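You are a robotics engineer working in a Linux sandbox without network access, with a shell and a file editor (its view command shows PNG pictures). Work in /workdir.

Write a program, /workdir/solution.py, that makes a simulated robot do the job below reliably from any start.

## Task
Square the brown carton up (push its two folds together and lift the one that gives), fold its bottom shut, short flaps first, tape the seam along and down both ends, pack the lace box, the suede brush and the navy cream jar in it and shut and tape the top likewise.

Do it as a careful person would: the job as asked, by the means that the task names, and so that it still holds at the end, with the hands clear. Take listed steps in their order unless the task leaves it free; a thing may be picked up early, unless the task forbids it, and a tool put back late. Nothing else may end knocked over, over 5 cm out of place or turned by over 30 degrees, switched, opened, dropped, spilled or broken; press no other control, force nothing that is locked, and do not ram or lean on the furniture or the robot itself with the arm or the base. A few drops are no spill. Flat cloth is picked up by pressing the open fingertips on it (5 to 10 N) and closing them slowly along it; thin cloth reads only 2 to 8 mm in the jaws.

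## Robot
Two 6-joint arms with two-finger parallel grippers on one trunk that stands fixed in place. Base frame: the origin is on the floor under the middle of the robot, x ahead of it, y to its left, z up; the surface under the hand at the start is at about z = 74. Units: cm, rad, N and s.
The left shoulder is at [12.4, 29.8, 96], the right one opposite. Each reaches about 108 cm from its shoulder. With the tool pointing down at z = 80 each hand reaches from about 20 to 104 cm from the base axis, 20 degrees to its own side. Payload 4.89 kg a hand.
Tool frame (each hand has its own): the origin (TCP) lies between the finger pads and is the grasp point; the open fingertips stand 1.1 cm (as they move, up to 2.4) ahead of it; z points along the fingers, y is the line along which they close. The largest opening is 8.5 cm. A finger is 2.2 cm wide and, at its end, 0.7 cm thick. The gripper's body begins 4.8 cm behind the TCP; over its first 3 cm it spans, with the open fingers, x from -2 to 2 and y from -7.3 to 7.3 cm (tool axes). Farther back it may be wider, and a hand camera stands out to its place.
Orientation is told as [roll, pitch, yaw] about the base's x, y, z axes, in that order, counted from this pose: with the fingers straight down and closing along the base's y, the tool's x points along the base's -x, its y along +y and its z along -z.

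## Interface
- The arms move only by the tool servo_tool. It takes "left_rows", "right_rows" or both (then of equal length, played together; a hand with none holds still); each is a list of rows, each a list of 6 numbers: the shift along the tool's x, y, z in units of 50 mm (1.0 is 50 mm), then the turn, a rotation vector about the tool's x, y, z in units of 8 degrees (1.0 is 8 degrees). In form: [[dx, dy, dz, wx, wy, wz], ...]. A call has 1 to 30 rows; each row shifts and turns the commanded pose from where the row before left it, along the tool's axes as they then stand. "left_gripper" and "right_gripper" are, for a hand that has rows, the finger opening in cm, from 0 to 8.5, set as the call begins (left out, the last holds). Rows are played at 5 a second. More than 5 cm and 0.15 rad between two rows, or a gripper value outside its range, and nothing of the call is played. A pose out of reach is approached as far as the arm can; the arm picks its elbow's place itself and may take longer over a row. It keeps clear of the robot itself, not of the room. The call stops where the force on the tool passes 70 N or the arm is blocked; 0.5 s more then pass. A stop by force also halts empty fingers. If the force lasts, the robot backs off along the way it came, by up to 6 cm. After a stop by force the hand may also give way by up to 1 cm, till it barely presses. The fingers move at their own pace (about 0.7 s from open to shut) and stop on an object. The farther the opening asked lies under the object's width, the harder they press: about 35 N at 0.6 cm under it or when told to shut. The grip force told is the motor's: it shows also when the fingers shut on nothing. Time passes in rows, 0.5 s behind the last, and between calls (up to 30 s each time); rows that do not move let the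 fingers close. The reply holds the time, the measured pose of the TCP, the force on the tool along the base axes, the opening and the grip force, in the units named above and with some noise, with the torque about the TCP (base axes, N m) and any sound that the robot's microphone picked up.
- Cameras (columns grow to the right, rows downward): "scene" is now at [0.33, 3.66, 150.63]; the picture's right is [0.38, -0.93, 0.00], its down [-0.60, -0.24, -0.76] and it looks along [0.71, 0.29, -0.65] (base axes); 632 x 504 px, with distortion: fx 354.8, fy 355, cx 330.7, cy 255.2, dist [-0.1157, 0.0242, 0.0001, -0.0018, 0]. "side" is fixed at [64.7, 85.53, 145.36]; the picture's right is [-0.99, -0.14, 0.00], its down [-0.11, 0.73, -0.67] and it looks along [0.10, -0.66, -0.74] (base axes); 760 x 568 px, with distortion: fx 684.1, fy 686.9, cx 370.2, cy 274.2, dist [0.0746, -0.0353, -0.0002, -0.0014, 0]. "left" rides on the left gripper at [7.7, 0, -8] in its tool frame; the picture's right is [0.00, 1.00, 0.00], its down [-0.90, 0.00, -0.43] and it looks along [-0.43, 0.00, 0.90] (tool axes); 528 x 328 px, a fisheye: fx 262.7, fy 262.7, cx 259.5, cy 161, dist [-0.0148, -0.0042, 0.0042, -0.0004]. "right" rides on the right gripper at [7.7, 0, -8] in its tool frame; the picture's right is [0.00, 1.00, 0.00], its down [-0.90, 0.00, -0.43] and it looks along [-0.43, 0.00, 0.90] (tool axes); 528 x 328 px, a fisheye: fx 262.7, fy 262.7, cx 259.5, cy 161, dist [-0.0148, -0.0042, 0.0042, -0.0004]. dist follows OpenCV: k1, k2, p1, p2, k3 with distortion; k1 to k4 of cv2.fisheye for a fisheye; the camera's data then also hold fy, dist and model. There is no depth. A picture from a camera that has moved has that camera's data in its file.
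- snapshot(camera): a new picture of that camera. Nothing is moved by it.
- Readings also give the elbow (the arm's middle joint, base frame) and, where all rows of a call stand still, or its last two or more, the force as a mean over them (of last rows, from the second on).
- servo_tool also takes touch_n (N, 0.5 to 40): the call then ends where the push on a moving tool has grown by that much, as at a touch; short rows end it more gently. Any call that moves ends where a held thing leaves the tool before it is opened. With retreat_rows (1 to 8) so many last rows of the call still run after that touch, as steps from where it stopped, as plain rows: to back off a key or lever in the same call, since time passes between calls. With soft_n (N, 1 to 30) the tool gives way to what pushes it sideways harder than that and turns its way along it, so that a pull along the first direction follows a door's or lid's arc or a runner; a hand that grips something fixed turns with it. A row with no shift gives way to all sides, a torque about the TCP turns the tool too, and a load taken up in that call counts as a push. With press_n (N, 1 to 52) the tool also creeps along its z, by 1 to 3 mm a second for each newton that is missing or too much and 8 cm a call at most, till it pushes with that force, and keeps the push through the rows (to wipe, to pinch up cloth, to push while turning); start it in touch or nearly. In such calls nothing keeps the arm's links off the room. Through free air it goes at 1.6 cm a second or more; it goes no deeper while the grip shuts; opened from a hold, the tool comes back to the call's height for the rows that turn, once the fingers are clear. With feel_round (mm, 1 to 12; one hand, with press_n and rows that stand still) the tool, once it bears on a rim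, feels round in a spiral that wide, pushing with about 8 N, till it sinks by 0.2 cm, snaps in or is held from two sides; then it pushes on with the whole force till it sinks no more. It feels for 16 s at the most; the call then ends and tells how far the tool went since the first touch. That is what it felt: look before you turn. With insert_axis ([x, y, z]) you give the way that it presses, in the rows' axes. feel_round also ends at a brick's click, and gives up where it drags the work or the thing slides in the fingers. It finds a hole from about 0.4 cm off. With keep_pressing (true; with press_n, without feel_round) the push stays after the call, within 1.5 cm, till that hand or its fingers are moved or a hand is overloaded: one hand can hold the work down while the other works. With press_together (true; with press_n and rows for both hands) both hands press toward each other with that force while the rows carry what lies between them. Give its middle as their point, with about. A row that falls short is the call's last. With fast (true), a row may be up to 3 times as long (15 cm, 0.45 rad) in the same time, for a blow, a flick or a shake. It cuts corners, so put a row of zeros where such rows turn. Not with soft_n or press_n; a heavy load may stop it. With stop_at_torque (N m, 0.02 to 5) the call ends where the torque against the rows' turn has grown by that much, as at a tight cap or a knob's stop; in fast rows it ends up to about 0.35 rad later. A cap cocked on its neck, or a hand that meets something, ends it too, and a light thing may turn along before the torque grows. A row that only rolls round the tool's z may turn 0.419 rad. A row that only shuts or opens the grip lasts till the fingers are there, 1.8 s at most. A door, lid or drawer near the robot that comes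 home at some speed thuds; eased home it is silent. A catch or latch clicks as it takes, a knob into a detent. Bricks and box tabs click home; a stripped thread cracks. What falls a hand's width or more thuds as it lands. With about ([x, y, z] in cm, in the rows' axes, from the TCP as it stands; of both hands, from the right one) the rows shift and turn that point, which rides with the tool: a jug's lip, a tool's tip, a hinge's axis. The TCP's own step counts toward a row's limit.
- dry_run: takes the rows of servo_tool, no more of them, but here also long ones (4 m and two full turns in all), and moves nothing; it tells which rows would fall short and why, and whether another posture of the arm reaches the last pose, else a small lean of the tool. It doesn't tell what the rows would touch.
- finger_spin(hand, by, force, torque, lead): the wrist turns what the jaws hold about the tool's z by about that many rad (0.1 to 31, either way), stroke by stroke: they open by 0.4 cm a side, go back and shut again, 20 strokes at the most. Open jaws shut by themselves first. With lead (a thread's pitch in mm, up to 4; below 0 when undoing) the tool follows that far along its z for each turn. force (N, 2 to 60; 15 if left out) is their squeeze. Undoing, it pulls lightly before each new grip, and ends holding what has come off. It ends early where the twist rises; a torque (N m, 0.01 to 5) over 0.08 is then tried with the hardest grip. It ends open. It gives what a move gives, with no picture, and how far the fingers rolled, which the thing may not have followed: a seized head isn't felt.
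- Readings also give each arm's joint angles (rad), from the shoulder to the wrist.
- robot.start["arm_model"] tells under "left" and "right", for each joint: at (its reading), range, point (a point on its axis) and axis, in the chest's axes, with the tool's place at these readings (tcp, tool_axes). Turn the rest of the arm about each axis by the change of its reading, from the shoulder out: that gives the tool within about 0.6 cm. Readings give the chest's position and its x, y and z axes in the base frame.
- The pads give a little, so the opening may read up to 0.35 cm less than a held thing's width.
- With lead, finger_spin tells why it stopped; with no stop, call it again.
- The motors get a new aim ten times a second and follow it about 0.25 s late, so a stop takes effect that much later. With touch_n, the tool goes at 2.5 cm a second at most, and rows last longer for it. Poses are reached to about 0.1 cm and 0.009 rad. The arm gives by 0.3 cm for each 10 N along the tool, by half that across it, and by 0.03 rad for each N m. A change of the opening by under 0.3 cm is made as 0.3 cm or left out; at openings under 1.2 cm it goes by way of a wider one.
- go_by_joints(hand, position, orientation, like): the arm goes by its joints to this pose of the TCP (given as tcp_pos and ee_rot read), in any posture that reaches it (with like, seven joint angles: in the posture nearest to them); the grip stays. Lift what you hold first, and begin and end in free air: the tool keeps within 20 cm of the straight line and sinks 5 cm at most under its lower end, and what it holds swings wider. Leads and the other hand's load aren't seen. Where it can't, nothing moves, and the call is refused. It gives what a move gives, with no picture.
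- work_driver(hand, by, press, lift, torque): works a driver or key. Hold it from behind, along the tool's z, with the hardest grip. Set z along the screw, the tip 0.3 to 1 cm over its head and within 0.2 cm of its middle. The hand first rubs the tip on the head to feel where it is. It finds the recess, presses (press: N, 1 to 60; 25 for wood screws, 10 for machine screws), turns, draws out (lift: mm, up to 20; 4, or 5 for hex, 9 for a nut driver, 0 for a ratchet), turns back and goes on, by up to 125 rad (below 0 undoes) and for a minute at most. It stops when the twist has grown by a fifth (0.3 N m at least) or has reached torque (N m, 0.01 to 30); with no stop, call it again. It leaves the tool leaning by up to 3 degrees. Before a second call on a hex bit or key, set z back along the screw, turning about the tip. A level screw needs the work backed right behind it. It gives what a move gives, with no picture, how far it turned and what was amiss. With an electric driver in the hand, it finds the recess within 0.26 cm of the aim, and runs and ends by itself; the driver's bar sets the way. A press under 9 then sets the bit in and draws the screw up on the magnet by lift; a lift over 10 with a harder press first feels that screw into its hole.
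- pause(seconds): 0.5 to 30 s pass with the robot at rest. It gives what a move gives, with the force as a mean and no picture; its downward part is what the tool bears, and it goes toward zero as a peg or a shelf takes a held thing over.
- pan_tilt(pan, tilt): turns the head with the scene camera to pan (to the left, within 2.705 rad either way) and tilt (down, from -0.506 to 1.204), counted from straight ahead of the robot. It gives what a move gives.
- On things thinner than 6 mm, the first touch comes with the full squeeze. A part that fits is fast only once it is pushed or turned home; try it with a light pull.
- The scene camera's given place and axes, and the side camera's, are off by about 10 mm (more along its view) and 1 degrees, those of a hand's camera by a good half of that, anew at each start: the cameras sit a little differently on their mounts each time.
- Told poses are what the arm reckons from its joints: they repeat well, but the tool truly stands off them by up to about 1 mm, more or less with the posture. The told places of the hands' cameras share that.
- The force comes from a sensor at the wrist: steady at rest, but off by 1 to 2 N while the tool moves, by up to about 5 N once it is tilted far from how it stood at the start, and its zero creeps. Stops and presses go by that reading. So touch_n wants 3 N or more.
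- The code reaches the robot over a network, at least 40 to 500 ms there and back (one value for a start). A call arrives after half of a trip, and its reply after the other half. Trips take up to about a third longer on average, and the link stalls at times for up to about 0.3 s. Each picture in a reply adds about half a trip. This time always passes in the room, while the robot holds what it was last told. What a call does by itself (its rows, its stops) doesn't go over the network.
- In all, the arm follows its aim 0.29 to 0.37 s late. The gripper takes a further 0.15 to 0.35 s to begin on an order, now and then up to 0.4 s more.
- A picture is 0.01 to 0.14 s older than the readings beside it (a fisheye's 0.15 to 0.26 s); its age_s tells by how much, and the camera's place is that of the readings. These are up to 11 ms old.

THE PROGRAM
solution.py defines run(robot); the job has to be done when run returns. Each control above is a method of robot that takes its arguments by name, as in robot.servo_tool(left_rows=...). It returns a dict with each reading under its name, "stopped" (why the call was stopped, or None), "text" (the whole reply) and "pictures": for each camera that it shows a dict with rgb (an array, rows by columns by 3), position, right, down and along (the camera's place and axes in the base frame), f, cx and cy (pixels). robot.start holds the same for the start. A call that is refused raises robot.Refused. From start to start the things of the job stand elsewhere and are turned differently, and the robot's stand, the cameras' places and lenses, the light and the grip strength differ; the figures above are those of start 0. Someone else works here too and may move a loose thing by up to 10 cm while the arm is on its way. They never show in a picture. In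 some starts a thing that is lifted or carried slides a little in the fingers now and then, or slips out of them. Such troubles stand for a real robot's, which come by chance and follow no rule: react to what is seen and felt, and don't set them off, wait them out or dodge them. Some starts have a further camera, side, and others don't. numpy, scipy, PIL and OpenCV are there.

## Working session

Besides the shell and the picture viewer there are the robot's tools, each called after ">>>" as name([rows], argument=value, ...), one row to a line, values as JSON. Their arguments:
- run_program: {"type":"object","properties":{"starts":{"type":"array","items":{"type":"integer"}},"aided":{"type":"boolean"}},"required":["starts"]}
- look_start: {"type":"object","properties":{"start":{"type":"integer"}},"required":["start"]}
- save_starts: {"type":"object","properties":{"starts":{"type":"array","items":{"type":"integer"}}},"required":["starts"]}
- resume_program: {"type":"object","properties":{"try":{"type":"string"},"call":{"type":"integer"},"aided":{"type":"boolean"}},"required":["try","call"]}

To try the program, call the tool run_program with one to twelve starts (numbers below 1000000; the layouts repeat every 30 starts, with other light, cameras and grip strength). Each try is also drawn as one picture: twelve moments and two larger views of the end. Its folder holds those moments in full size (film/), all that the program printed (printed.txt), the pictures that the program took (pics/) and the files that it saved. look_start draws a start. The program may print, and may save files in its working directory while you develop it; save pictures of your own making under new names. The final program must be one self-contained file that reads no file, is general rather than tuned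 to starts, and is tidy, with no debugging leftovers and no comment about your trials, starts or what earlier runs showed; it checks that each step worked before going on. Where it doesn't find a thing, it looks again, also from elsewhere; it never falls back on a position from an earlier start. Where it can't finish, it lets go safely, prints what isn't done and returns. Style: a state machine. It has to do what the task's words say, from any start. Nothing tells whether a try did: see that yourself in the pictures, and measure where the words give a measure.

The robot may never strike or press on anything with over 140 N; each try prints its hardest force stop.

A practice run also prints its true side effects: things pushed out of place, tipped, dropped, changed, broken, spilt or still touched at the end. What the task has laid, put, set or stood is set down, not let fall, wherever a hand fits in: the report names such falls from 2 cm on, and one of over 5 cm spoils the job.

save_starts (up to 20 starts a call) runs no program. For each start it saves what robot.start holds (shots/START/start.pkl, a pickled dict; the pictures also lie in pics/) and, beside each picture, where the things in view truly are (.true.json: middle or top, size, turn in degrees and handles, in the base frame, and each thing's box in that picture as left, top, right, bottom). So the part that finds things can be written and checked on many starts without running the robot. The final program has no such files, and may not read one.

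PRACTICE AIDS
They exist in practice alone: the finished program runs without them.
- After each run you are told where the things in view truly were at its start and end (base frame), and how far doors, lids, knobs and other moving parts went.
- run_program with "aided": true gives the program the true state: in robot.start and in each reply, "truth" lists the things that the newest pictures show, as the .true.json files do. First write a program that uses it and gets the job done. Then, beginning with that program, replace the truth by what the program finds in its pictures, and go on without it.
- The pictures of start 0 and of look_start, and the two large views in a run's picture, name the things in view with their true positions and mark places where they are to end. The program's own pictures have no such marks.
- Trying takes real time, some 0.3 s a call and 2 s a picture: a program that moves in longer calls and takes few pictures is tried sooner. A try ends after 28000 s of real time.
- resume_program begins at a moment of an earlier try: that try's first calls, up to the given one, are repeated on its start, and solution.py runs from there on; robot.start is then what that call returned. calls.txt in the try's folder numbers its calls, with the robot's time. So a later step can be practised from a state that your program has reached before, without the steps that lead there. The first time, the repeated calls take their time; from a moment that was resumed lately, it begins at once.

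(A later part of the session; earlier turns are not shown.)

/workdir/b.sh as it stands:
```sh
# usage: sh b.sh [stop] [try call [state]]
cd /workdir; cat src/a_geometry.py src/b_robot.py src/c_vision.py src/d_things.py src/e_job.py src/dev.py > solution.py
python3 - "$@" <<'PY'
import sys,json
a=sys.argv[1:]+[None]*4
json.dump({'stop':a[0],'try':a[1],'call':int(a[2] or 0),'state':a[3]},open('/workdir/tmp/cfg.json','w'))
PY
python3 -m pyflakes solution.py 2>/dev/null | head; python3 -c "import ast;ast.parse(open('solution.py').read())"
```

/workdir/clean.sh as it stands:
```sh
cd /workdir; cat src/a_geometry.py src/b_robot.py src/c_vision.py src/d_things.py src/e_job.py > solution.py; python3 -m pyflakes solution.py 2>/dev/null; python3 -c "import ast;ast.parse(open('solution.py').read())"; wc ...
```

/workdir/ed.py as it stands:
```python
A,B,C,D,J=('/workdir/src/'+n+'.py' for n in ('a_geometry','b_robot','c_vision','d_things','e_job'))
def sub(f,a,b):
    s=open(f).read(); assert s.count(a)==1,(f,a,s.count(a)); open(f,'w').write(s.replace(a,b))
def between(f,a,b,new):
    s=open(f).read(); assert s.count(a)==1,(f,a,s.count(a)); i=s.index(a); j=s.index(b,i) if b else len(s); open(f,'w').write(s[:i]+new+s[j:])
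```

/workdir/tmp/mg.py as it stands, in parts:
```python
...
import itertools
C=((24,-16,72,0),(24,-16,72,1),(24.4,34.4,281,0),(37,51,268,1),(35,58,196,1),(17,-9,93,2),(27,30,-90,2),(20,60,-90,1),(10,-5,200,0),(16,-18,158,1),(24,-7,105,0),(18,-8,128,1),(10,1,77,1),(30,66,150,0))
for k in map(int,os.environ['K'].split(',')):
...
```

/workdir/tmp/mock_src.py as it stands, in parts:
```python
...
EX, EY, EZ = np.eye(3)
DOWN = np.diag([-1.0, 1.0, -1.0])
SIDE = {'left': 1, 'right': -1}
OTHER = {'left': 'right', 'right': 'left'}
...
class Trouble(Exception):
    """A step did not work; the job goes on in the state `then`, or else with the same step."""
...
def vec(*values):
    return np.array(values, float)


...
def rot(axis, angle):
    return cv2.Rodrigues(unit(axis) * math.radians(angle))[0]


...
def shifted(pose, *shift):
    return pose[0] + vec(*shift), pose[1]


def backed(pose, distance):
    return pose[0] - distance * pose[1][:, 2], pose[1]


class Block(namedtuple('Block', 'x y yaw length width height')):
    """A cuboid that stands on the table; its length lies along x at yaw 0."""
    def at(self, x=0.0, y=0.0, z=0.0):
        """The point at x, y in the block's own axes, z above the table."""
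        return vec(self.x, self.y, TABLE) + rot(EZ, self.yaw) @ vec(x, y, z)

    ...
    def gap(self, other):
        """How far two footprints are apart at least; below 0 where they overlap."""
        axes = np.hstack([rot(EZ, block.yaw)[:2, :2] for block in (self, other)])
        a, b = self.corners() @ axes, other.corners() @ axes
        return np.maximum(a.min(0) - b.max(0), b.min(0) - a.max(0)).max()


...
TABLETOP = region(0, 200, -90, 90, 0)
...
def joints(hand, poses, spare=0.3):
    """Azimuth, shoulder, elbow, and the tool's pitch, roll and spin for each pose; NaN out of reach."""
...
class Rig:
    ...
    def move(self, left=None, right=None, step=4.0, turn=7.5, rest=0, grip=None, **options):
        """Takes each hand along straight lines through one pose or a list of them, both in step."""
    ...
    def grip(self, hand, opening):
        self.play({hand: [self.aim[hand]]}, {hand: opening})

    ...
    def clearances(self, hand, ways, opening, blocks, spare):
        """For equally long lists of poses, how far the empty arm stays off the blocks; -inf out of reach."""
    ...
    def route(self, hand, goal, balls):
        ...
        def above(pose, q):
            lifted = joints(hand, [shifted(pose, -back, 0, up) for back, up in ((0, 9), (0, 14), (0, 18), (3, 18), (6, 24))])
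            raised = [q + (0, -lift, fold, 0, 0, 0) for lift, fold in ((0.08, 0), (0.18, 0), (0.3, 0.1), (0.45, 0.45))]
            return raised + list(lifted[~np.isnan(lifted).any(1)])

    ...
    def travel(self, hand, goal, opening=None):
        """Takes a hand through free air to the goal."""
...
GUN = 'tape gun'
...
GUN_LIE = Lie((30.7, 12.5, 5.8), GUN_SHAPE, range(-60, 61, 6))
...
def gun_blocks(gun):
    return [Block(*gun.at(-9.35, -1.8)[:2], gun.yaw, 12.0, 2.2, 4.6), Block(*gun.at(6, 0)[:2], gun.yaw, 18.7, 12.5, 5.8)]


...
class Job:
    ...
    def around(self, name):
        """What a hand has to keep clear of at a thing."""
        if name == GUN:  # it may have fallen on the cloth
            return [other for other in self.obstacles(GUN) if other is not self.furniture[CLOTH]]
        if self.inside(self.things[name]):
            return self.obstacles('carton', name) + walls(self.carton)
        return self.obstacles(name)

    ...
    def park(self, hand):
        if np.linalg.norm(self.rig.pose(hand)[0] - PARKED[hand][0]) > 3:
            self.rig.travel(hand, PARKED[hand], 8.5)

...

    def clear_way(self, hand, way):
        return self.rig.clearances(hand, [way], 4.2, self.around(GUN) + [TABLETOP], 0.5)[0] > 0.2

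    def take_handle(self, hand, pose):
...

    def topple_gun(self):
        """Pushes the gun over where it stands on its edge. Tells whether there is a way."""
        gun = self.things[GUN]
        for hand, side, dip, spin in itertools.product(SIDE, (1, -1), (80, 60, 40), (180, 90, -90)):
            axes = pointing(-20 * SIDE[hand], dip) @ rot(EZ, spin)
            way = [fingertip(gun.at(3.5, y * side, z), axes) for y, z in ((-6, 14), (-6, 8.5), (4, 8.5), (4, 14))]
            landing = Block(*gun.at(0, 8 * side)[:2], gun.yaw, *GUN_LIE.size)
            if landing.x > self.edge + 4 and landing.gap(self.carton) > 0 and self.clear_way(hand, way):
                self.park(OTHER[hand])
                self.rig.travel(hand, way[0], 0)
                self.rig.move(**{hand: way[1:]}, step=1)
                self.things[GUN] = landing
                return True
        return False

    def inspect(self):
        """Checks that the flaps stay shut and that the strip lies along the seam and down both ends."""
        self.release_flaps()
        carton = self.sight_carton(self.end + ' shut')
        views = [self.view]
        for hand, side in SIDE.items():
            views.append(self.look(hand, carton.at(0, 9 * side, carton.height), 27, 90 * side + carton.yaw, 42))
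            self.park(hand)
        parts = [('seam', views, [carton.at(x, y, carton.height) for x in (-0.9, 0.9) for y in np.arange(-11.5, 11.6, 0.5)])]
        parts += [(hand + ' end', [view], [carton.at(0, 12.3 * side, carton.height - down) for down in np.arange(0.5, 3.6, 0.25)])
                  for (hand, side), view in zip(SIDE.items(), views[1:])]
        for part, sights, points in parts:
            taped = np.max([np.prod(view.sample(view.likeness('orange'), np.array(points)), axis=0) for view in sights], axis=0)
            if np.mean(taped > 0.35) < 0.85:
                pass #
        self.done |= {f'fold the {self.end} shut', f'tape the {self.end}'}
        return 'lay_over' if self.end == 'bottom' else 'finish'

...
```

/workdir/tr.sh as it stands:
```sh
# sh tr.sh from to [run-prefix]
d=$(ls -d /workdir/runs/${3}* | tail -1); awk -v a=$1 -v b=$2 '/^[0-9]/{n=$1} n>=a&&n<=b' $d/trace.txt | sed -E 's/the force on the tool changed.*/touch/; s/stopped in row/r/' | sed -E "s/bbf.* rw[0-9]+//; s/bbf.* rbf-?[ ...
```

```bash
cd /workdir && cat > tmp/e1106.py <<'EOF'
from ed import *
sub(B, """            lifted = joints(hand, [shifted(pose, -back, 0, up) for back, up in ((0, 9), (0, 14), (0, 18), (3, 18), (6, 24))])
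""", """            lifts = (0, 9), (0, 14), (0, 18), (3, 18), (10, 21), (6, 24)
            lifted = joints(hand, [shifted(pose, -back, 0, up) for back, up in lifts])
""")
sub(J, """    def clear_way(self, hand, way):
        return self.rig.clearances(hand, [way], 4.2, self.around(GUN) + [TABLETOP], 0.5)[0] > 0.2
""", """    def clear_way(self, hand, way, opening=4.2):
        return self.rig.clearances(hand, [way], opening, self.around(GUN) + [TABLETOP], 0.5)[0] > 0.2
""")
s=open(J).read()
i=s.index("    def topple_gun(self):"); j=s.index("    def inspect(self):")
s=s[:i]+'''    def topple_gun(self):
        """Tips the gun over by its roll where it stands on its edge. Tells whether there is a way."""
        rig, gun = self.rig, self.things[GUN]
        for tilt, hand, side, spin in itertools.product((0, 20, -20, 40, -40), SIDE, (1, -1), (0, 180)):
            turns = [rot(EX, -side * angle) for angle in range(0, 51, 10)]
            tips = [(gun.at(*vec(3.5, 2.7 * side, 0) + turn @ vec(0, -2.7 * side, 8.3)),
                     rot(EZ, gun.yaw) @ turn @ rot(EY, tilt) @ rot(EZ, spin) @ DOWN) for turn in turns]
            above, away = backed(tips[0], 7), backed(tips[-1], 7)
            landing = Block(*gun.at(0, 8 * side)[:2], gun.yaw, *GUN_LIE.size)
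            room = landing.at(3)[0] > self.edge + 6 and all(part.gap(self.carton) > 0 for part in gun_blocks(landing))
            if room and self.clear_way(hand, [above, *tips, away], 8.5):
                self.park(OTHER[hand])
                rig.travel(hand, above, 8.5)
                if rig.move(**{hand: tips[0]}, step=0.5, touch_n=10):
                    raise Trouble('the fingers meet something beside the roll of tape')
                rig.grip(hand, 5.6)
                rig.move(**{hand: tips[1:]}, step=1)
                self.things[GUN] = landing
                rig.move(**{hand: away}, step=1, grip={hand: 8.5})
                return True
        return False

'''+s[j:]
open(J,'w').write(s)
EOF
PYTHONPATH=. python3 tmp/e1106.py && sh clean.sh && python3 tmp/mg2.py | head -3 | cut -c1-100; sed -i 's/(30,66,150,0))/(30,66,150,0),(24.9,45.3,10,2),(24,55,38,2))/' tmp/mg.py; (for k in 0 7; do CS=56ef K=$k python3 tmp/mg.py > tmp/mg_$k.txt 2>&1 & done; wait; cat tmp/mg_0.txt tmp/mg_7.txt); ls runs/058_start36/job_*.pkl | tr '\n' ' ' | sed 's/runs.058_start36.//g'; grep -n "tape\|return_gun" runs/058_start36/log.txt | head -5 | cut -c1-60;  grep -n "tape\|return_gun" runs/058_start31/log.txt | head -5 | cut -c1-60; tail -3 runs/058_start36/calls.txt | cut -c1-100
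```

```text
 1742 11240 92397 solution.py
runs/058_start34/job_322.pkl return_gun ('Block', (np.float64(71.9916901596612), np.float64(26.73346
[16.6 16.6 16.6 16.6 16.6 16.6 16.6 16.6 16.6 16.6 16.6 16.6 16.6 16.6 16.6]
[np.float64(24.4), np.float64(63.7), np.float64(67.3), np.float64(90.9), np.float64(24.2), np.float6
0 58.7 (17, -9, 93, 2) toppl (68,-9,93) r swing (63,-12,0) l carry (83,60,10) OK 11s 
0 58.7 (27, 30, -90, 2) pull (84,40,-90) pull (82,50,-90) pull (84,60,-90) TROUBLE there is no way to bring the tape gun back 8s 
0 58.7 (24.9, 45.3, 10, 2) pull (82,55,10) toppl (80,63,10) l carry (83,60,10) l swing (63,60,0) l carry (83,60,10) OK 4s {'carton left': 0.2}
0 58.7 (24, 55, 38, 2) toppl (78,61,38) l swing (63,60,0) l carry (83,60,10) OK 3s {'furn5 left': 0.7}
7 68.7 (17, -9, 93, 2) toppl (78,-9,93) r swing (73,-12,0) l carry (93,58,10) OK 8s 
7 68.7 (27, 30, -90, 2) pull (94,40,-90) pull (92,50,-90) pull (94,60,-90) toppl (86,60,-90) l swing (73,60,0) l carry (93,58,10) OK 13s {'furn5 left': 1.3}
7 68.7 (24.9, 45.3, 10, 2) toppl (92,53,10) l carry (93,58,10) l swing (73,57,0) l carry (93,58,10) OK 3s {'furn5 left': 0.8}
7 68.7 (24, 55, 38, 2) toppl (88,61,38) l carry (93,58,10) l swing (73,57,0) l carry (93,58,10) OK 3s {'furn5 left': 1.5}
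job_0.pkl job_105.pkl job_116.pkl job_120.pkl job_128.pkl job_133.pkl job_140.pkl job_161.pkl job_18.pkl job_181.pkl job_201.pkl job_221.pkl job_241.pkl job_261.pkl job_36.pkl job_38.pkl job_51.pkl job_68.pkl job_70.pkl job_80.pkl job_88.pkl 12:[116 t306 cpu22] tape bottom shut (70.9,30.8,5.6) -0 bbf9
14:tape: the tape gun has slipped out of the fingers
16:[120 t314 cpu22] return_gun bottom shut (70.9,30.8,5.6) -
18:[128 t349 cpu25] return_gun bottom shut (70.9,30.8,5.6) -
20:[133 t368 cpu27] return_gun bottom shut (70.9,30.8,5.6) -
14:[148 t365 cpu28] tape bottom shut (75.1,28.1,3.3) bbf91 b
16:tape: the tape gun has slipped out of the fingers
18:[152 t373 cpu28] return_gun bottom shut (75.1,28.1,3.3) b
20:[161 t412 cpu34] return_gun bottom shut (75.1,28.1,3.3) b
22:[166 t439 cpu38] return_gun bottom shut (75.1,28.1,3.3) b
259 722.5 s servo_tool
260 722.6 s snapshot
261 729.5 s servo_tool
```

```bash
cd /workdir && sh b.sh long_flaps 058_start36 120; echo "MOST_TROUBLES = 3" >> solution.py
```

```text
(no output)
```

>>> resume_program(try="058_start36", call=120, aided=true)

```text
start 36: the program ran to its end; ended at 525 s after 60 calls; force stops 0; side effects: none; picture: runs/059_start36/film.png
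truly, at the start (base frame, cm): brown carton middle [77.3, 36.0, 74.2], turned -90.0 degrees; lace box middle [93.6, 0.6, 75.4], turned 112.0 degrees; brown carton inside top [72.9, 36.0, 82.8], turned -90.0 degrees; suede brush middle [79.8, 2.4, 76.0], turned 34.0 degrees; navy cream jar middle [63.6, -1.4, 76.1], turned -18.0 degrees; brown carton left bottom flap middle [68.3, 39.5, 74.9], turned to 0.0 degrees (shut 90.0, open 0.0); brown carton front bottom flap middle [67.9, 36.0, 74.2], turned to 0.0 degrees (shut 90.0, open 0.0); brown carton left wall middle [77.3, 39.5, 74.9], turned to 2.0 degrees (shut 90.0, open 0.0); brown carton back bottom flap middle [67.9, 19.0, 75.2], turned to 0.0 degrees (shut 90.0, open 0.0); polishing cloth middle [81.1, -20.9, 76.1], its own corners [[75.2, -13.9, 74.2], [73.0, -23.5, 74.2], [88.2, -21.1, 74.2], [86.5, -9.6, 74.3]], 30% lying open; red tape gun middle [82.2, 57.4, 76.9], turned 10.0 degrees; brown carton right bottom flap middle [68.3, 15.5, 74.5], turned to -0.0 degrees (shut 90.0, open 0.0); brown carton left top flap middle [86.3, 39.5, 74.9], turned to 0.0 degrees (shut 90.0, open 0.0); brown carton front top flap middle [86.7, 36.0, 74.2], turned to 0.0 degrees (shut 90.0, open 0.0); brown carton back wall middle [77.3, 19.0, 75.2], turned to 178.0 degrees (shut 90.0, open 0.0)
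truly, at the end (base frame, cm): brown carton middle [58.3, 27.9, 87.6], turned -84.0 degrees; lace box middle [88.4, 10.0, 75.3], turned 120.0 degrees; brown carton inside top [66.9, 28.8, 92.1], turned -84.0 degrees; suede brush middle [79.8, 2.4, 76.0], turned 34.0 degrees; navy cream jar middle [63.6, -1.4, 76.1], turned -18.0 degrees; brown carton left wall middle [65.7, 40.5, 87.6], turned to 87.7 degrees (shut 90.0, open 0.0); brown carton left bottom flap middle [66.0, 36.3, 91.8], turned to 97.1 degrees (shut 90.0, open 0.0); brown carton back bottom flap middle [72.2, 28.6, 95.3], turned to 53.5 degrees (shut 90.0, open 0.0); red tape gun middle [82.1, 57.4, 76.9], turned 10.0 degrees; brown carton back wall middle [75.6, 29.0, 87.6], turned to 92.3 degrees (shut 90.0, open 0.0); brown carton left top flap middle [65.7, 40.5, 78.7], turned to 0.0 degrees (shut 90.0, open 0.0); brown carton front bottom flap middle [61.7, 28.2, 95.3], turned to 52.7 degrees (shut 90.0, open 0.0); brown carton back top flap middle [75.6, 29.0, 78.3], turned to 0.7 degrees (shut 90.0, open 0.0); brown carton right bottom flap middle [67.9, 20.6, 91.8], turned to 97.0 degrees (shut 90.0, open 0.0); brown carton front top flap middle [58.4, 27.9, 78.3], turned to 1.7 degrees (shut 90.0, open 0.0); brown carton right wall middle [68.2, 16.3, 87.6], turned to 87.7 degrees (shut 90.0, open 0.0)
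truly, parts that move: brown carton left bottom flap turns from 90 (shut) to 0 (open) degrees: 0 at the start, 0 to 165.7 on the way, 97.1 at the end; brown carton front bottom flap turns from 90 (shut) to 0 (open) degrees: 0 at the start, -1.5 to 89.2 on the way, 52.7 at the end; brown carton left wall turns from 90 (shut) to 0 (open) degrees: 2 at the start, 2 to 135 on the way, 87.7 at the end; brown carton back bottom flap turns from 90 (shut) to 0 (open) degrees: 0 at the start, -1 to 90.4 on the way, 53.5 at the end; brown carton right bottom flap turns from 90 (shut) to 0 (open) degrees: -0 at the start, -0 to 163.9 on the way, 97 at the end; brown carton left top flap turns from 90 (shut) to 0 (open) degrees: 0 at the start, 0 to 0 on the way, 0 at the end; brown carton front top flap turns from 90 (shut) to 0 (open) degrees: 0 at the start, -1.6 to 1.7 on the way, 1.7 at the end; brown carton back wall turns from 90 (shut) to 0 (open) degrees: 178 at the start, 45 to 178 on the way, 92.3 at the end
```

```bash
cd /workdir && f(){ sh tr.sh $1 $2 $3 260 | sed -E 's/(box|brush|jar|inside)\([^ ]*//g; s/return_gun:[0-9]+>//' | grep -vE "look|press|feel|park|\[" | cut -c1-130; }; f 120 200 059 | head -40; tail -2 runs/059*/log.txt | cut -c1-100
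```

```text
123 t326 release_flaps:1381 9 R(61.5,22.4,102.2) F(-0.6,1.0,0.9) o0.0 
126  PIC left      gun(82.1,54.7,78.6)39/90
127 t346 topple_gun:1587>T 28 L(83.6,55.7,88.8) F(-0.9,-0.1,1.2) o8.5 
128 t350 topple_gun:1588 14 L(85.5,57.2,82.2) F(-1.1,-0.1,1.2) o8.5 
129 t352 topple_gun:1590>grip:255 1 L(85.5,57.2,82.3) F(-1.3,0.1,1.0) o5.8 
130 t355 topple_gun:1591 10 L(80.9,63.0,81.4) F(-0.3,-0.9,-2.7) o5.8 
131 t357 topple_gun:1593 8 L(75.9,65.4,85.6) F(-0.6,-1.1,1.0) o8.5 
134  PIC left      gun(77.9,59.7,76.9)57/0
135 t371 swing_gun:1566>take_handle:1526>T 6 L(72.6,48.3,84.9) F(0.3,0.4,-0.8) o4.2 
136 t375 swing_gun:1566>take_handle:1527 16 L(72.6,48.3,76.9) F(0.4,0.4,-0.4) o4.2 
137 t377 swing_gun:1566>take_handle:1529>grip:255 1 L(72.6,48.3,76.9) F(0.1,0.2,0.3) o2.2 
138 t384 swing_gun:1567 30 L(75.8,51.5,104.7) F(0.0,-0.8,-3.9) o2.2 
139 t391 swing_gun:1567 30 L(77.7,56.9,103.7) F(-0.7,-0.7,-3.1) o2.2 
140 t393 swing_gun:1567 30 L(77.1,57.8,104.3) F(-0.7,-0.7,1.3) o0.0 STOP r 8 (left hand): the held thing left the tool; the comman
## return_gun: the tape gun has slipped out of the fingers
143  PIC left      gun(86.0,68.1,76.7)-2/176
145  PIC left      gun(86.0,68.1,76.7)-2/176
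146 t416 carry_gun:1543>take_handle:1526>T 22 L(78.2,70.3,84.9) F(-1.0,-1.0,2.1) o4.2 
147 t421 carry_gun:1543>take_handle:1527 17 L(78.2,70.1,77.0) F(-1.1,-0.9,2.4) o4.2 
148 t423 carry_gun:1543>take_handle:1529>grip:255 1 L(78.3,70.1,77.0) F(-0.1,-1.2,2.7) o2.2 
149 t425 carry_gun:1544 7 L(78.3,70.1,86.9) F(-1.3,-1.2,-2.9) o2.2 
150 t427 carry_gun:1545>put:1188>T 7 L(73.4,57.8,86.9) F(-1.3,-0.9,-2.3) o2.2 
151 t432 carry_gun:1545>put:1189 23 L(73.5,57.8,77.1) F(-1.5,-0.8,1.1) o2.2 STOP r 23 (left hand): touch
152 t434 carry_gun:1545>put:1193>grip:255 1 L(73.5,57.9,77.1) F(-0.7,-1.0,1.9) o5.0 
153 t436 carry_gun:1545>put:1194 5 L(73.6,57.8,86.8) F(-0.9,-0.6,1.4) o5.1 
156  PIC left      gun(81.5,57.5,76.7)10/176
157 t452 swing_gun:1566>take_handle:1526>T 21 L(68.8,57.0,84.9) F(-0.3,-0.1,0.4) o4.2 
158 t456 swing_gun:1566>take_handle:1527 17 L(68.9,57.0,76.8) F(-0.7,-0.1,0.5) o4.2 
159 t457 swing_gun:1566>take_handle:1529>grip:255 1 L(68.9,57.0,76.8) F(-0.8,-0.1,0.8) o2.2 
160 t464 swing_gun:1567 30 L(73.6,56.6,105.1) F(-1.5,-0.2,-2.6) o2.2 
161 t471 swing_gun:1567 30 L(57.8,55.2,92.9) F(-2.1,-0.8,3.4) o2.2 
162 t473 swing_gun:1567 8 L(51.5,55.1,81.7) F(-0.1,-0.5,1.4) o2.2 
163 t475 swing_gun:1568 11 L(51.0,55.2,79.3) F(-1.7,-0.9,2.3) o2.2 STOP r 7 (left hand): touch
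164 t477 swing_gun:1570>grip:255 1 L(51.0,55.2,79.4) F(-0.9,-0.5,1.7) o5.0 
165 t478 swing_gun:1571 3 L(50.2,55.2,84.9) F(-1.6,-1.4,1.8) o5.0 
169  PIC left      gun(64.4,56.9,76.9)0/0
170 t497 carry_gun:1543>take_handle:1526>T 16 L(56.0,55.3,85.0) F(-0.9,-1.0,1.6) o4.2 
171 t502 carry_gun:1543>take_handle:1527 17 L(56.1,55.1,76.9) F(-1.1,-1.1,2.1) o4.2 
172 t504 carry_gun:1543>take_handle:1529>grip:255 1 L(56.1,55.0,76.9) F(-0.2,-1.2,2.1) o2.2 
173 t506 carry_gun:1544 7 L(56.2,55.1,86.8) F(-1.4,-1.0,-2.8) o2.2 
[180 t525 cpu23] long_flaps bottom shut (70.9,30.8,5.6) bbf54 btf1 bw92 fbf53 ftf2 lbf97 ltf0 lw88 r
[180 t525] end bbf54 btf1 bw92 fbf53 ftf2 lbf97 ltf0 lw88 rbf97 rtf-0 rw88
```

```bash
cd /workdir && ls && wc -l src/*.py && cat clean.sh b.sh && nproc
```

```text
b.sh
cam.py
clean.sh
dv.py
ed.py
kin.py
last.py
lg.sh
lib0.py
log.txt
mock.py
mode.sh
mont.py
off.py
old
pics
runs
shots
solution.py
src
start0
tmp
tr.sh
truth.py
v.py
  167 src/a_geometry.py
  210 src/b_robot.py
  248 src/c_vision.py
  159 src/d_things.py
   83 src/dev.py
  958 src/e_job.py
 1825 total
cd /workdir; cat src/a_geometry.py src/b_robot.py src/c_vision.py src/d_things.py src/e_job.py > solution.py; python3 -m pyflakes solution.py 2>/dev/null; python3 -c "import ast;ast.parse(open('solution.py').read())"; wc solution.py
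# usage: sh b.sh [stop] [try call [state]]
cd /workdir; cat src/a_geometry.py src/b_robot.py src/c_vision.py src/d_things.py src/e_job.py src/dev.py > solution.py
python3 - "$@" <<'PY'
import sys,json
a=sys.argv[1:]+[None]*4
json.dump({'stop':a[0],'try':a[1],'call':int(a[2] or 0),'state':a[3]},open('/workdir/tmp/cfg.json','w'))
PY
python3 -m pyflakes solution.py 2>/dev/null | head; python3 -c "import ast;ast.parse(open('solution.py').read())"
2
```

```bash
cd /workdir && cat src/a_geometry.py src/b_robot.py
```

```text
"""Squares up the brown carton, shuts and tapes its bottom, packs it and shuts and tapes its top.

Lengths are in cm and angles in degrees unless they are joint angles. A pose is (position, axes).
"""
import itertools
import math
import re
from collections import Counter, namedtuple
from contextlib import suppress

import cv2
import numpy as np
from scipy.ndimage import map_coordinates
from scipy.optimize import least_squares
from scipy.spatial.transform import Rotation

EX, EY, EZ = np.eye(3)
DOWN = np.diag([-1.0, 1.0, -1.0])
SIDE = {'left': 1, 'right': -1}
OTHER = {'left': 'right', 'right': 'left'}
TABLE = 74.0


class Trouble(Exception):
    """A step did not work; the job goes on in the state `then`, or else with the same step."""

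    def __init__(self, why, then=None):
        super().__init__(why)
        self.then = then


# ---------------------------------------------------------------- geometry

def vec(*values):
    return np.array(values, float)


def unit(v):
    return np.asarray(v, float) / np.linalg.norm(v)


def rot(axis, angle):
    return cv2.Rodrigues(unit(axis) * math.radians(angle))[0]


def cos(angle):
    return math.cos(math.radians(angle))


def sin(angle):
    return math.sin(math.radians(angle))


def wrap(angle, period=360):
    return (angle + period / 2) % period - period / 2


def shifted(pose, *shift):
    return pose[0] + vec(*shift), pose[1]


def backed(pose, distance):
    return pose[0] - distance * pose[1][:, 2], pose[1]


class Block(namedtuple('Block', 'x y yaw length width height')):
    """A cuboid that stands on the table; its length lies along x at yaw 0."""

    def at(self, x=0.0, y=0.0, z=0.0):
        """The point at x, y in the block's own axes, z above the table."""
        return vec(self.x, self.y, TABLE) + rot(EZ, self.yaw) @ vec(x, y, z)

    def distance(self, points):
        local = (points - self.at(z=self.height / 2)) @ rot(EZ, self.yaw)
        out = np.abs(local) - vec(self.length, self.width, self.height) / 2
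        return np.linalg.norm(np.maximum(out, 0), axis=-1) + np.minimum(out.max(-1), 0)

    def corners(self):
        return np.array([self.at(a * self.length / 2, b * self.width / 2)[:2]
                         for a, b in ((1, 1), (-1, 1), (-1, -1), (1, -1))])

    def gap(self, other):
        """How far two footprints are apart at least; below 0 where they overlap."""
        axes = np.hstack([rot(EZ, block.yaw)[:2, :2] for block in (self, other)])
        a, b = self.corners() @ axes, other.corners() @ axes
        return np.maximum(a.min(0) - b.max(0), b.min(0) - a.max(0)).max()


def region(x0, x1, y0, y1, height=1.0):
    return Block((x0 + x1) / 2, (y0 + y1) / 2, 0.0, x1 - x0, y1 - y0, height)


TABLETOP = region(0, 200, -90, 90, 0)


# ---------------------------------------------------------------- arms

SHOULDER = vec(6.0, 42.0, 96.0)
UPPER_ARM, FOREARM, WRIST_OFFSET, WRIST, TOOL = 42.5, 39.2, 13.4, 10.0, 24.2


def ahead(opening):
    """How far the fingertips stand ahead of the TCP."""
    return float(np.interp(opening, [0, 3, 6, 8.5], [2.4, 2.35, 1.9, 1.1]))


def joints(hand, poses, spare=0.3):
    """Azimuth, shoulder, elbow, and the tool's pitch, roll and spin for each pose; NaN out of reach."""
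    side = SIDE[hand]
    axes = np.array([pose[1] for pose in poses])
    wrist = np.array([pose[0] for pose in poses]) - TOOL * axes[:, :, 2] - SHOULDER * (1, side, 1)
    radius = np.maximum(np.hypot(wrist[:, 0], wrist[:, 1]), WRIST_OFFSET)
    azimuth = np.arctan2(wrist[:, 1], wrist[:, 0]) + side * np.arcsin(WRIST_OFFSET / radius)
    m = Rotation.from_rotvec(-azimuth[:, None] * EZ).as_matrix() @ axes @ DOWN
    pitch, spin = np.arctan2(m[:, 0, 2], m[:, 2, 2]), np.arctan2(m[:, 1, 0], m[:, 1, 1])
    roll = -np.arcsin(np.clip(m[:, 1, 2], -1, 1))
    out = np.sqrt(radius ** 2 - WRIST_OFFSET ** 2) - WRIST * np.cos(pitch)
    up = wrist[:, 2] + WRIST * np.sin(pitch)
    span = np.hypot(out, up)
    elbow = np.arccos(np.clip((span ** 2 - UPPER_ARM ** 2 - FOREARM ** 2) / (2 * UPPER_ARM * FOREARM), -1, 1))
    shoulder = np.arctan2(out, up) - np.arctan2(FOREARM * np.sin(elbow), UPPER_ARM + FOREARM * np.cos(elbow))
    q = np.column_stack([azimuth, shoulder, elbow, pitch, roll, spin])
    if spare is not None:
        q[(span > UPPER_ARM + FOREARM - spare) | (elbow > 2.7) | (shoulder + elbow - pitch > 4.7)
          | (np.abs(roll) > 1.37) | (np.abs(spin) > 3.02)] = np.nan
    return q


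def reachable(hand, poses, spare=0.3):
    return not np.isnan(joints(hand, poses, spare)).any()


def links(hand, q):
    """For rows of joint angles: the TCP, the tool's axes and a chain of points along the arm."""
    side = SIDE[hand]
    out = np.column_stack([np.cos(q[:, 0]), np.sin(q[:, 0]), np.zeros(len(q))])
    inward = -side * np.cross(EZ, out)

    def along(angle):
        return np.sin(angle)[:, None] * out + np.cos(angle)[:, None] * EZ

    elbow = SHOULDER * (1, side, 1) + UPPER_ARM * along(q[:, 1])
    first = elbow + FOREARM * along(q[:, 1] + q[:, 2])
    second = first + WRIST_OFFSET * inward
    third = second + WRIST * along(q[:, 3] + math.pi / 2)
    axes = (Rotation.from_rotvec(q[:, :1] * EZ) * Rotation.from_euler('YXZ', q[:, 3:])).as_matrix() @ DOWN
    chain = np.stack([elbow + WRIST_OFFSET * inward, elbow, first, second, third], axis=1)
    return third + TOOL * axes[:, :, 2], axes, chain


def hand_balls(opening):
    """Balls (x, y, z, radius in the tool's axes) that fill the hand."""
    tip, pad, knuckle = ahead(opening), opening / 2, 4.8 + opening / 8.5
    finger = [(x, pad + 0.35, tip - back, 0.45) for x in (-0.7, 0.7) for back in (0.4, 1.8, 3.2)]
    finger += [(0, pad + 1.3, tip - 4.9, 1.3), (0, knuckle, -5.8, 1.5), (0, knuckle, -7.8, 1.5), (0, 2, -7, 2)]
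    body = [(0, 0, -back, 3.9) for back in (11, 14, 18, 22, 26)]
    body += [(8.1, 0, -9.6, 1.9), (5, 0, -12, 1.2), (-4.0, 0, -9.7, 1.7), (-4.0, 0, -11.2, 1.7)]
    return np.array(finger + [(x, -y, z, r) for x, y, z, r in finger] + body)


def arm_balls(hand, q, tool_balls):
    """Centres (one set for each row of joint angles) and radii of balls that fill the arm and its load."""
    tcp, axes, chain = links(hand, q)
    steps = vec(0, 0.5, 1, 1.2, 1.4, 1.6, 1.8, 2, 2.5, 3, 3.5, 4)
    weights = np.maximum(1 - np.abs(steps[:, None] - np.arange(5)), 0)
    tool = tcp[:, None] + tool_balls[:, :3] @ axes.transpose(0, 2, 1)
    return np.concatenate([tool, weights @ chain], axis=1), np.r_[tool_balls[:, 3], np.where(steps < 1.1, 7.0, 4.8)]


# ---------------------------------------------------------------- robot

# A thing in the fingers: the opening on it, balls that fill it (in the tool's axes) and where it belongs.
Hold = namedtuple('Hold', 'name width balls pose opening headroom')


class Rig:
    """The robot's controls in terms of poses, and travel that keeps clear of known things."""

    def __init__(self, robot, obstacles):
        self.robot = robot
        self.obstacles = obstacles
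        self.reply = robot.start
        self.aim = {hand: self.pose(hand) for hand in SIDE}
        self.held = dict.fromkeys(SIDE)
        self.heard = set()

    def pose(self, hand):
        turn = Rotation.from_euler('xyz', self.reply[hand + '_ee_rot']).as_matrix()
        return np.array(self.reply[hand + '_tcp_pos'], float), turn @ DOWN

    def force(self, hand):
        return np.array(self.reply[hand + '_contact_force'], float)

    def opening(self, hand):
        return self.reply[hand + '_opening']

    def lost(self, hand):
        hold, stop = self.held[hand], self.reply['stopped'] or ''
        return bool(hold) and (self.opening(hand) < hold.width - 0.5 or f'({hand} hand): the held thing left' in stop)

    def sync(self, *hands):
        """Counts further moves from where the hands are."""
        for hand in hands:
            self.aim[hand] = self.pose(hand)

    def play(self, paths, grip=None, **options):
        """Runs the hands through lists of poses. Tells whether a touch that was asked for ended it."""
        count = max(map(len, paths.values()))
        for first in range(0, count, 30):
            call = {hand + '_gripper': float(opening) for hand, opening in (grip or {}).items()}
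            for hand, path in paths.items():
                rows = call[hand + '_rows'] = []
                for index in range(first, min(count, first + 30)):
                    (p, axes), goal = self.aim[hand], path[min(index, len(path) - 1)]
                    turn = Rotation.from_matrix(axes.T @ goal[1]).as_rotvec(degrees=True)
                    rows.append(np.r_[axes.T @ (goal[0] - p) / 5, turn / 8].tolist())
                    self.aim[hand] = goal
            try:
                self.reply = self.robot.servo_tool(**call, **options)
            except self.robot.Refused as refusal:
                self.sync(*paths)
                raise Trouble(f'a move was refused: {refusal}')
            text, stop = self.reply['text'], self.reply['stopped']
            self.heard.update(line for line in text.split('\n') if 'heard' in line)
            for hand in filter(self.lost, paths):
                raise Trouble(f'the {self.held[hand].name} has slipped out of the fingers')
            if stop or 'as far as the arm can' in text:
                self.sync(*paths)
                if stop and 'held thing left' in stop:  # only card that the open fingers were pressing on
                    row = first + int(re.search(r'\d+', stop)[0])
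                    return self.move(**{hand: path[row:] or path[-1:] for hand, path in paths.items()}, grip=grip, **options)
                if stop and 'touch_n' in options:
                    return True
                raise Trouble(f'a move ended early: {stop or "out of reach"}')
        return False

    def move(self, left=None, right=None, step=4.0, turn=7.5, rest=0, grip=None, **options):
        """Takes each hand along straight lines through one pose or a list of them, both in step."""
        goals = {hand: [self.aim[hand]] + (goal if isinstance(goal, list) else [goal])
                 for hand, goal in (('left', left), ('right', right)) if goal is not None}
        paths = {hand: [] for hand in goals}
        for leg in range(1, max(map(len, goals.values()))):
            legs = {}
            for hand, way in goals.items():
                (p0, r0), (p1, r1) = (way[min(index, len(way) - 1)] for index in (leg - 1, leg))
                legs[hand] = p0, r0, p1 - p0, Rotation.from_matrix(r1 @ r0.T).as_rotvec()
            rows = max(1, *(math.ceil(max(np.linalg.norm(shift) / step, np.linalg.norm(np.degrees(spin)) / turn))
                            for _, _, shift, spin in legs.values()))
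            for hand, (p0, r0, shift, spin) in legs.items():
                paths[hand] += [(p0 + shift * part, cv2.Rodrigues(spin * part)[0] @ r0)
                                for part in np.arange(1, rows + 1) / rows]
        return self.play({hand: path + path[-1:] * rest for hand, path in paths.items()}, grip, **options)

    def grip(self, hand, opening):
        self.play({hand: [self.aim[hand]]}, {hand: opening})

    def feel(self, hand):
        """The force on a hand at rest."""
        self.play({hand: [self.aim[hand]] * 3})
        return self.force(hand)

    def press(self, hand, direction, force, reach, zero):
        """Moves a hand along a direction till it pushes with about that force, or with all that its grip bears."""
        hold, gone, step = self.held[hand], 0.0, 0.0
        give = 0.04 + 0.1 * bool(hold) * (1 - (direction @ self.aim[hand][1][:, 2]) ** 2)
        while gone < reach:
            missing = force - (zero - self.force(hand)) @ direction
            prised = hold and self.opening(hand) > hold.width + 0.15
            if abs(missing) < 0.2 * force or (prised and 0 < missing < 0.55 * force):
                return
            if missing * step < 0:
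                give *= 0.6
            step = float(np.clip(missing * give, -0.8, 0.8))
            self.move(**{hand: shifted(self.aim[hand], *(step * direction))}, rest=3)
            gone += abs(step)
        raise Trouble(f'the {hand} hand does not find the surface that it should press on')

    def balls(self, hand, opening=None):
        balls = hand_balls(self.opening(hand) if opening is None else opening)
        return np.vstack([balls, self.held[hand].balls]) if self.held[hand] else balls

    def clearance(self, hand, q, balls, blocks=None):
        """For each row of joint angles, how far the arm stays off the blocks (or else off everything known)."""
        centres, radii = arm_balls(hand, q, balls)
        gaps = [block.distance(centres) for block in (self.obstacles() if blocks is None else blocks)]
        if blocks is None:
            other = OTHER[hand]
            theirs, sizes = arm_balls(other, joints(other, [self.aim[other]], None), self.balls(other))
            apart = np.linalg.norm(centres[:, :, None] - theirs[0], axis=-1) - sizes
            gaps += [centres[..., 2] - TABLE, apart.min(-1) - 1]
        return (np.min(gaps, axis=0) - radii).min(-1)

    def clearances(self, hand, ways, opening, blocks, spare):
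        """For equally long lists of poses, how far the empty arm stays off the blocks; -inf out of reach."""
        q = joints(hand, [pose for way in ways for pose in way], spare).reshape(len(ways), -1, 6)
        gaps, reached = np.full(len(ways), -np.inf), ~np.isnan(q).any((1, 2))
        if reached.any():
            along = self.clearance(hand, q[reached].reshape(-1, 6), hand_balls(opening), blocks)
            gaps[reached] = along.reshape(reached.sum(), -1).min(1)
        return gaps

    def route(self, hand, goal, balls):
        """Rows of joint angles along a short, clear way to the goal."""
        start, end = joints(hand, [self.aim[hand]], None)[0], joints(hand, [goal], 0)[0]
        if np.isnan(end).any():
            raise Trouble(f'the {hand} hand cannot reach {goal[0].round()}')
        ends = self.clearance(hand, np.array([start, end]), balls)
        weight = vec(70, 70, 50, 25, 25, 25)

        def lengths(way):
            return np.r_[0, np.cumsum(np.linalg.norm(np.diff(way, axis=0) * weight, axis=1) + 1e-6)]

        def above(pose, q):
            lifts = (0, 9), (0, 14), (0, 18), (3, 18), (10, 21), (6, 24)
            lifted = joints(hand, [shifted(pose, -back, 0, up) for back, up in lifts])
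            raised = [q + (0, -lift, fold, 0, 0, 0) for lift, fold in ((0.08, 0), (0.18, 0), (0.3, 0.1), (0.45, 0.45))]
            return raised + list(lifted[~np.isnan(lifted).any(1)])

        firsts, lasts = above(self.aim[hand], start), above(goal, end)
        detours = np.random.default_rng(0).normal((0, -0.3, 0.3, 0, 0, 0), (0.35, 0.2, 0.3, 0.2, 0.2, 0.5), (60, 6))
        ways = [[start, end]] + [[start, first, last, end] for first in firsts for last in lasts]
        ways += [[start, firsts[0], start + (end - start) * part + detour, lasts[0], end]
                 for detour in detours for part in (0.1, 0.5)]
        if self.held[hand]:  # a load may have to rise far, out from behind something
            ways += [[start, first, firsts[-1], last, end] for first in firsts for last in lasts]
        best, best_margin = None, -1.0
        for way in sorted(map(np.array, ways), key=lambda way: lengths(way)[-1]):
            if way[:, 2].min() < min(0.3, start[2], end[2]) or way[:, 2].max() > 2.7 or np.abs(way[:, 5]).max() > 3.06:
                continue
            marks = lengths(way)
            gone = np.linspace(0, marks[-1], int(marks[-1] / 1.5) + 2)
            q = np.column_stack([np.interp(gone, marks, column) for column in way.T])
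            wanted = np.minimum(3.0, np.minimum(ends[0] + 0.15 * gone, ends[1] + 0.15 * gone[::-1]) - 0.3)
            margin = (self.clearance(hand, q, balls) - wanted).min()
            if self.held[hand]:  # a load is not swung back over the table's edge
                x = links(hand, q)[0][:, 0]
                margin = min(margin, (x.min() - min(x[0], x[-1]) + 2) / 20)
            if margin > best_margin:
                best, best_margin = q, margin
            if margin >= 0:
                break
        if best is None:
            raise Trouble(f'the {hand} hand finds no clear way to {goal[0].round()}')
        return best

    def travel(self, hand, goal, opening=None):
        """Takes a hand through free air to the goal."""
        self.sync(hand)
        widest = max(self.opening(hand), opening or 0)
        tcp, axes, _ = links(hand, self.route(hand, goal, self.balls(hand, widest)))
        step = 3.0 if self.held[hand] else 4.5
        turns = Rotation.from_matrix(axes[1:] @ axes[:-1].transpose(0, 2, 1)).magnitude()
        effort = np.r_[0, np.cumsum(np.maximum(np.linalg.norm(np.diff(tcp, axis=0), axis=1) / step, turns / 0.14))]
        keep = [0]
        for index in range(1, len(effort) - 1):
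            if effort[index + 1] - effort[keep[-1]] > 1:
                keep.append(index)
        path = [(tcp[index], axes[index]) for index in keep[1:]] + [goal]
        self.move(**{hand: path}, step=4.8, turn=8.3, rest=1, grip=None if opening is None else {hand: opening})
        self.sync(hand)

    def picture(self, hand):
        return View(self.robot.snapshot(camera=hand)['pictures'][hand], hand, self.pose(hand), self.opening(hand))


CAMERA_AT = vec(7.7, 0, -8)
CAMERA_AXES = rot(EY, -25.5) @ rot(EZ, 90)


def viewpoint(target, distance, slant, bearing, spin):
    """The pose from which the hand's camera sees the target clear of the fingers.

    The camera stands off by `slant` from the vertical toward `bearing`; at spin 0 it is on the robot's side.
    """
    lean = rot(rot(EZ, bearing) @ EY, slant)
    axes = lean @ rot(EZ, spin) @ DOWN @ rot(EY, 17)
    return target + distance * lean @ EZ - axes @ CAMERA_AT, axes
```

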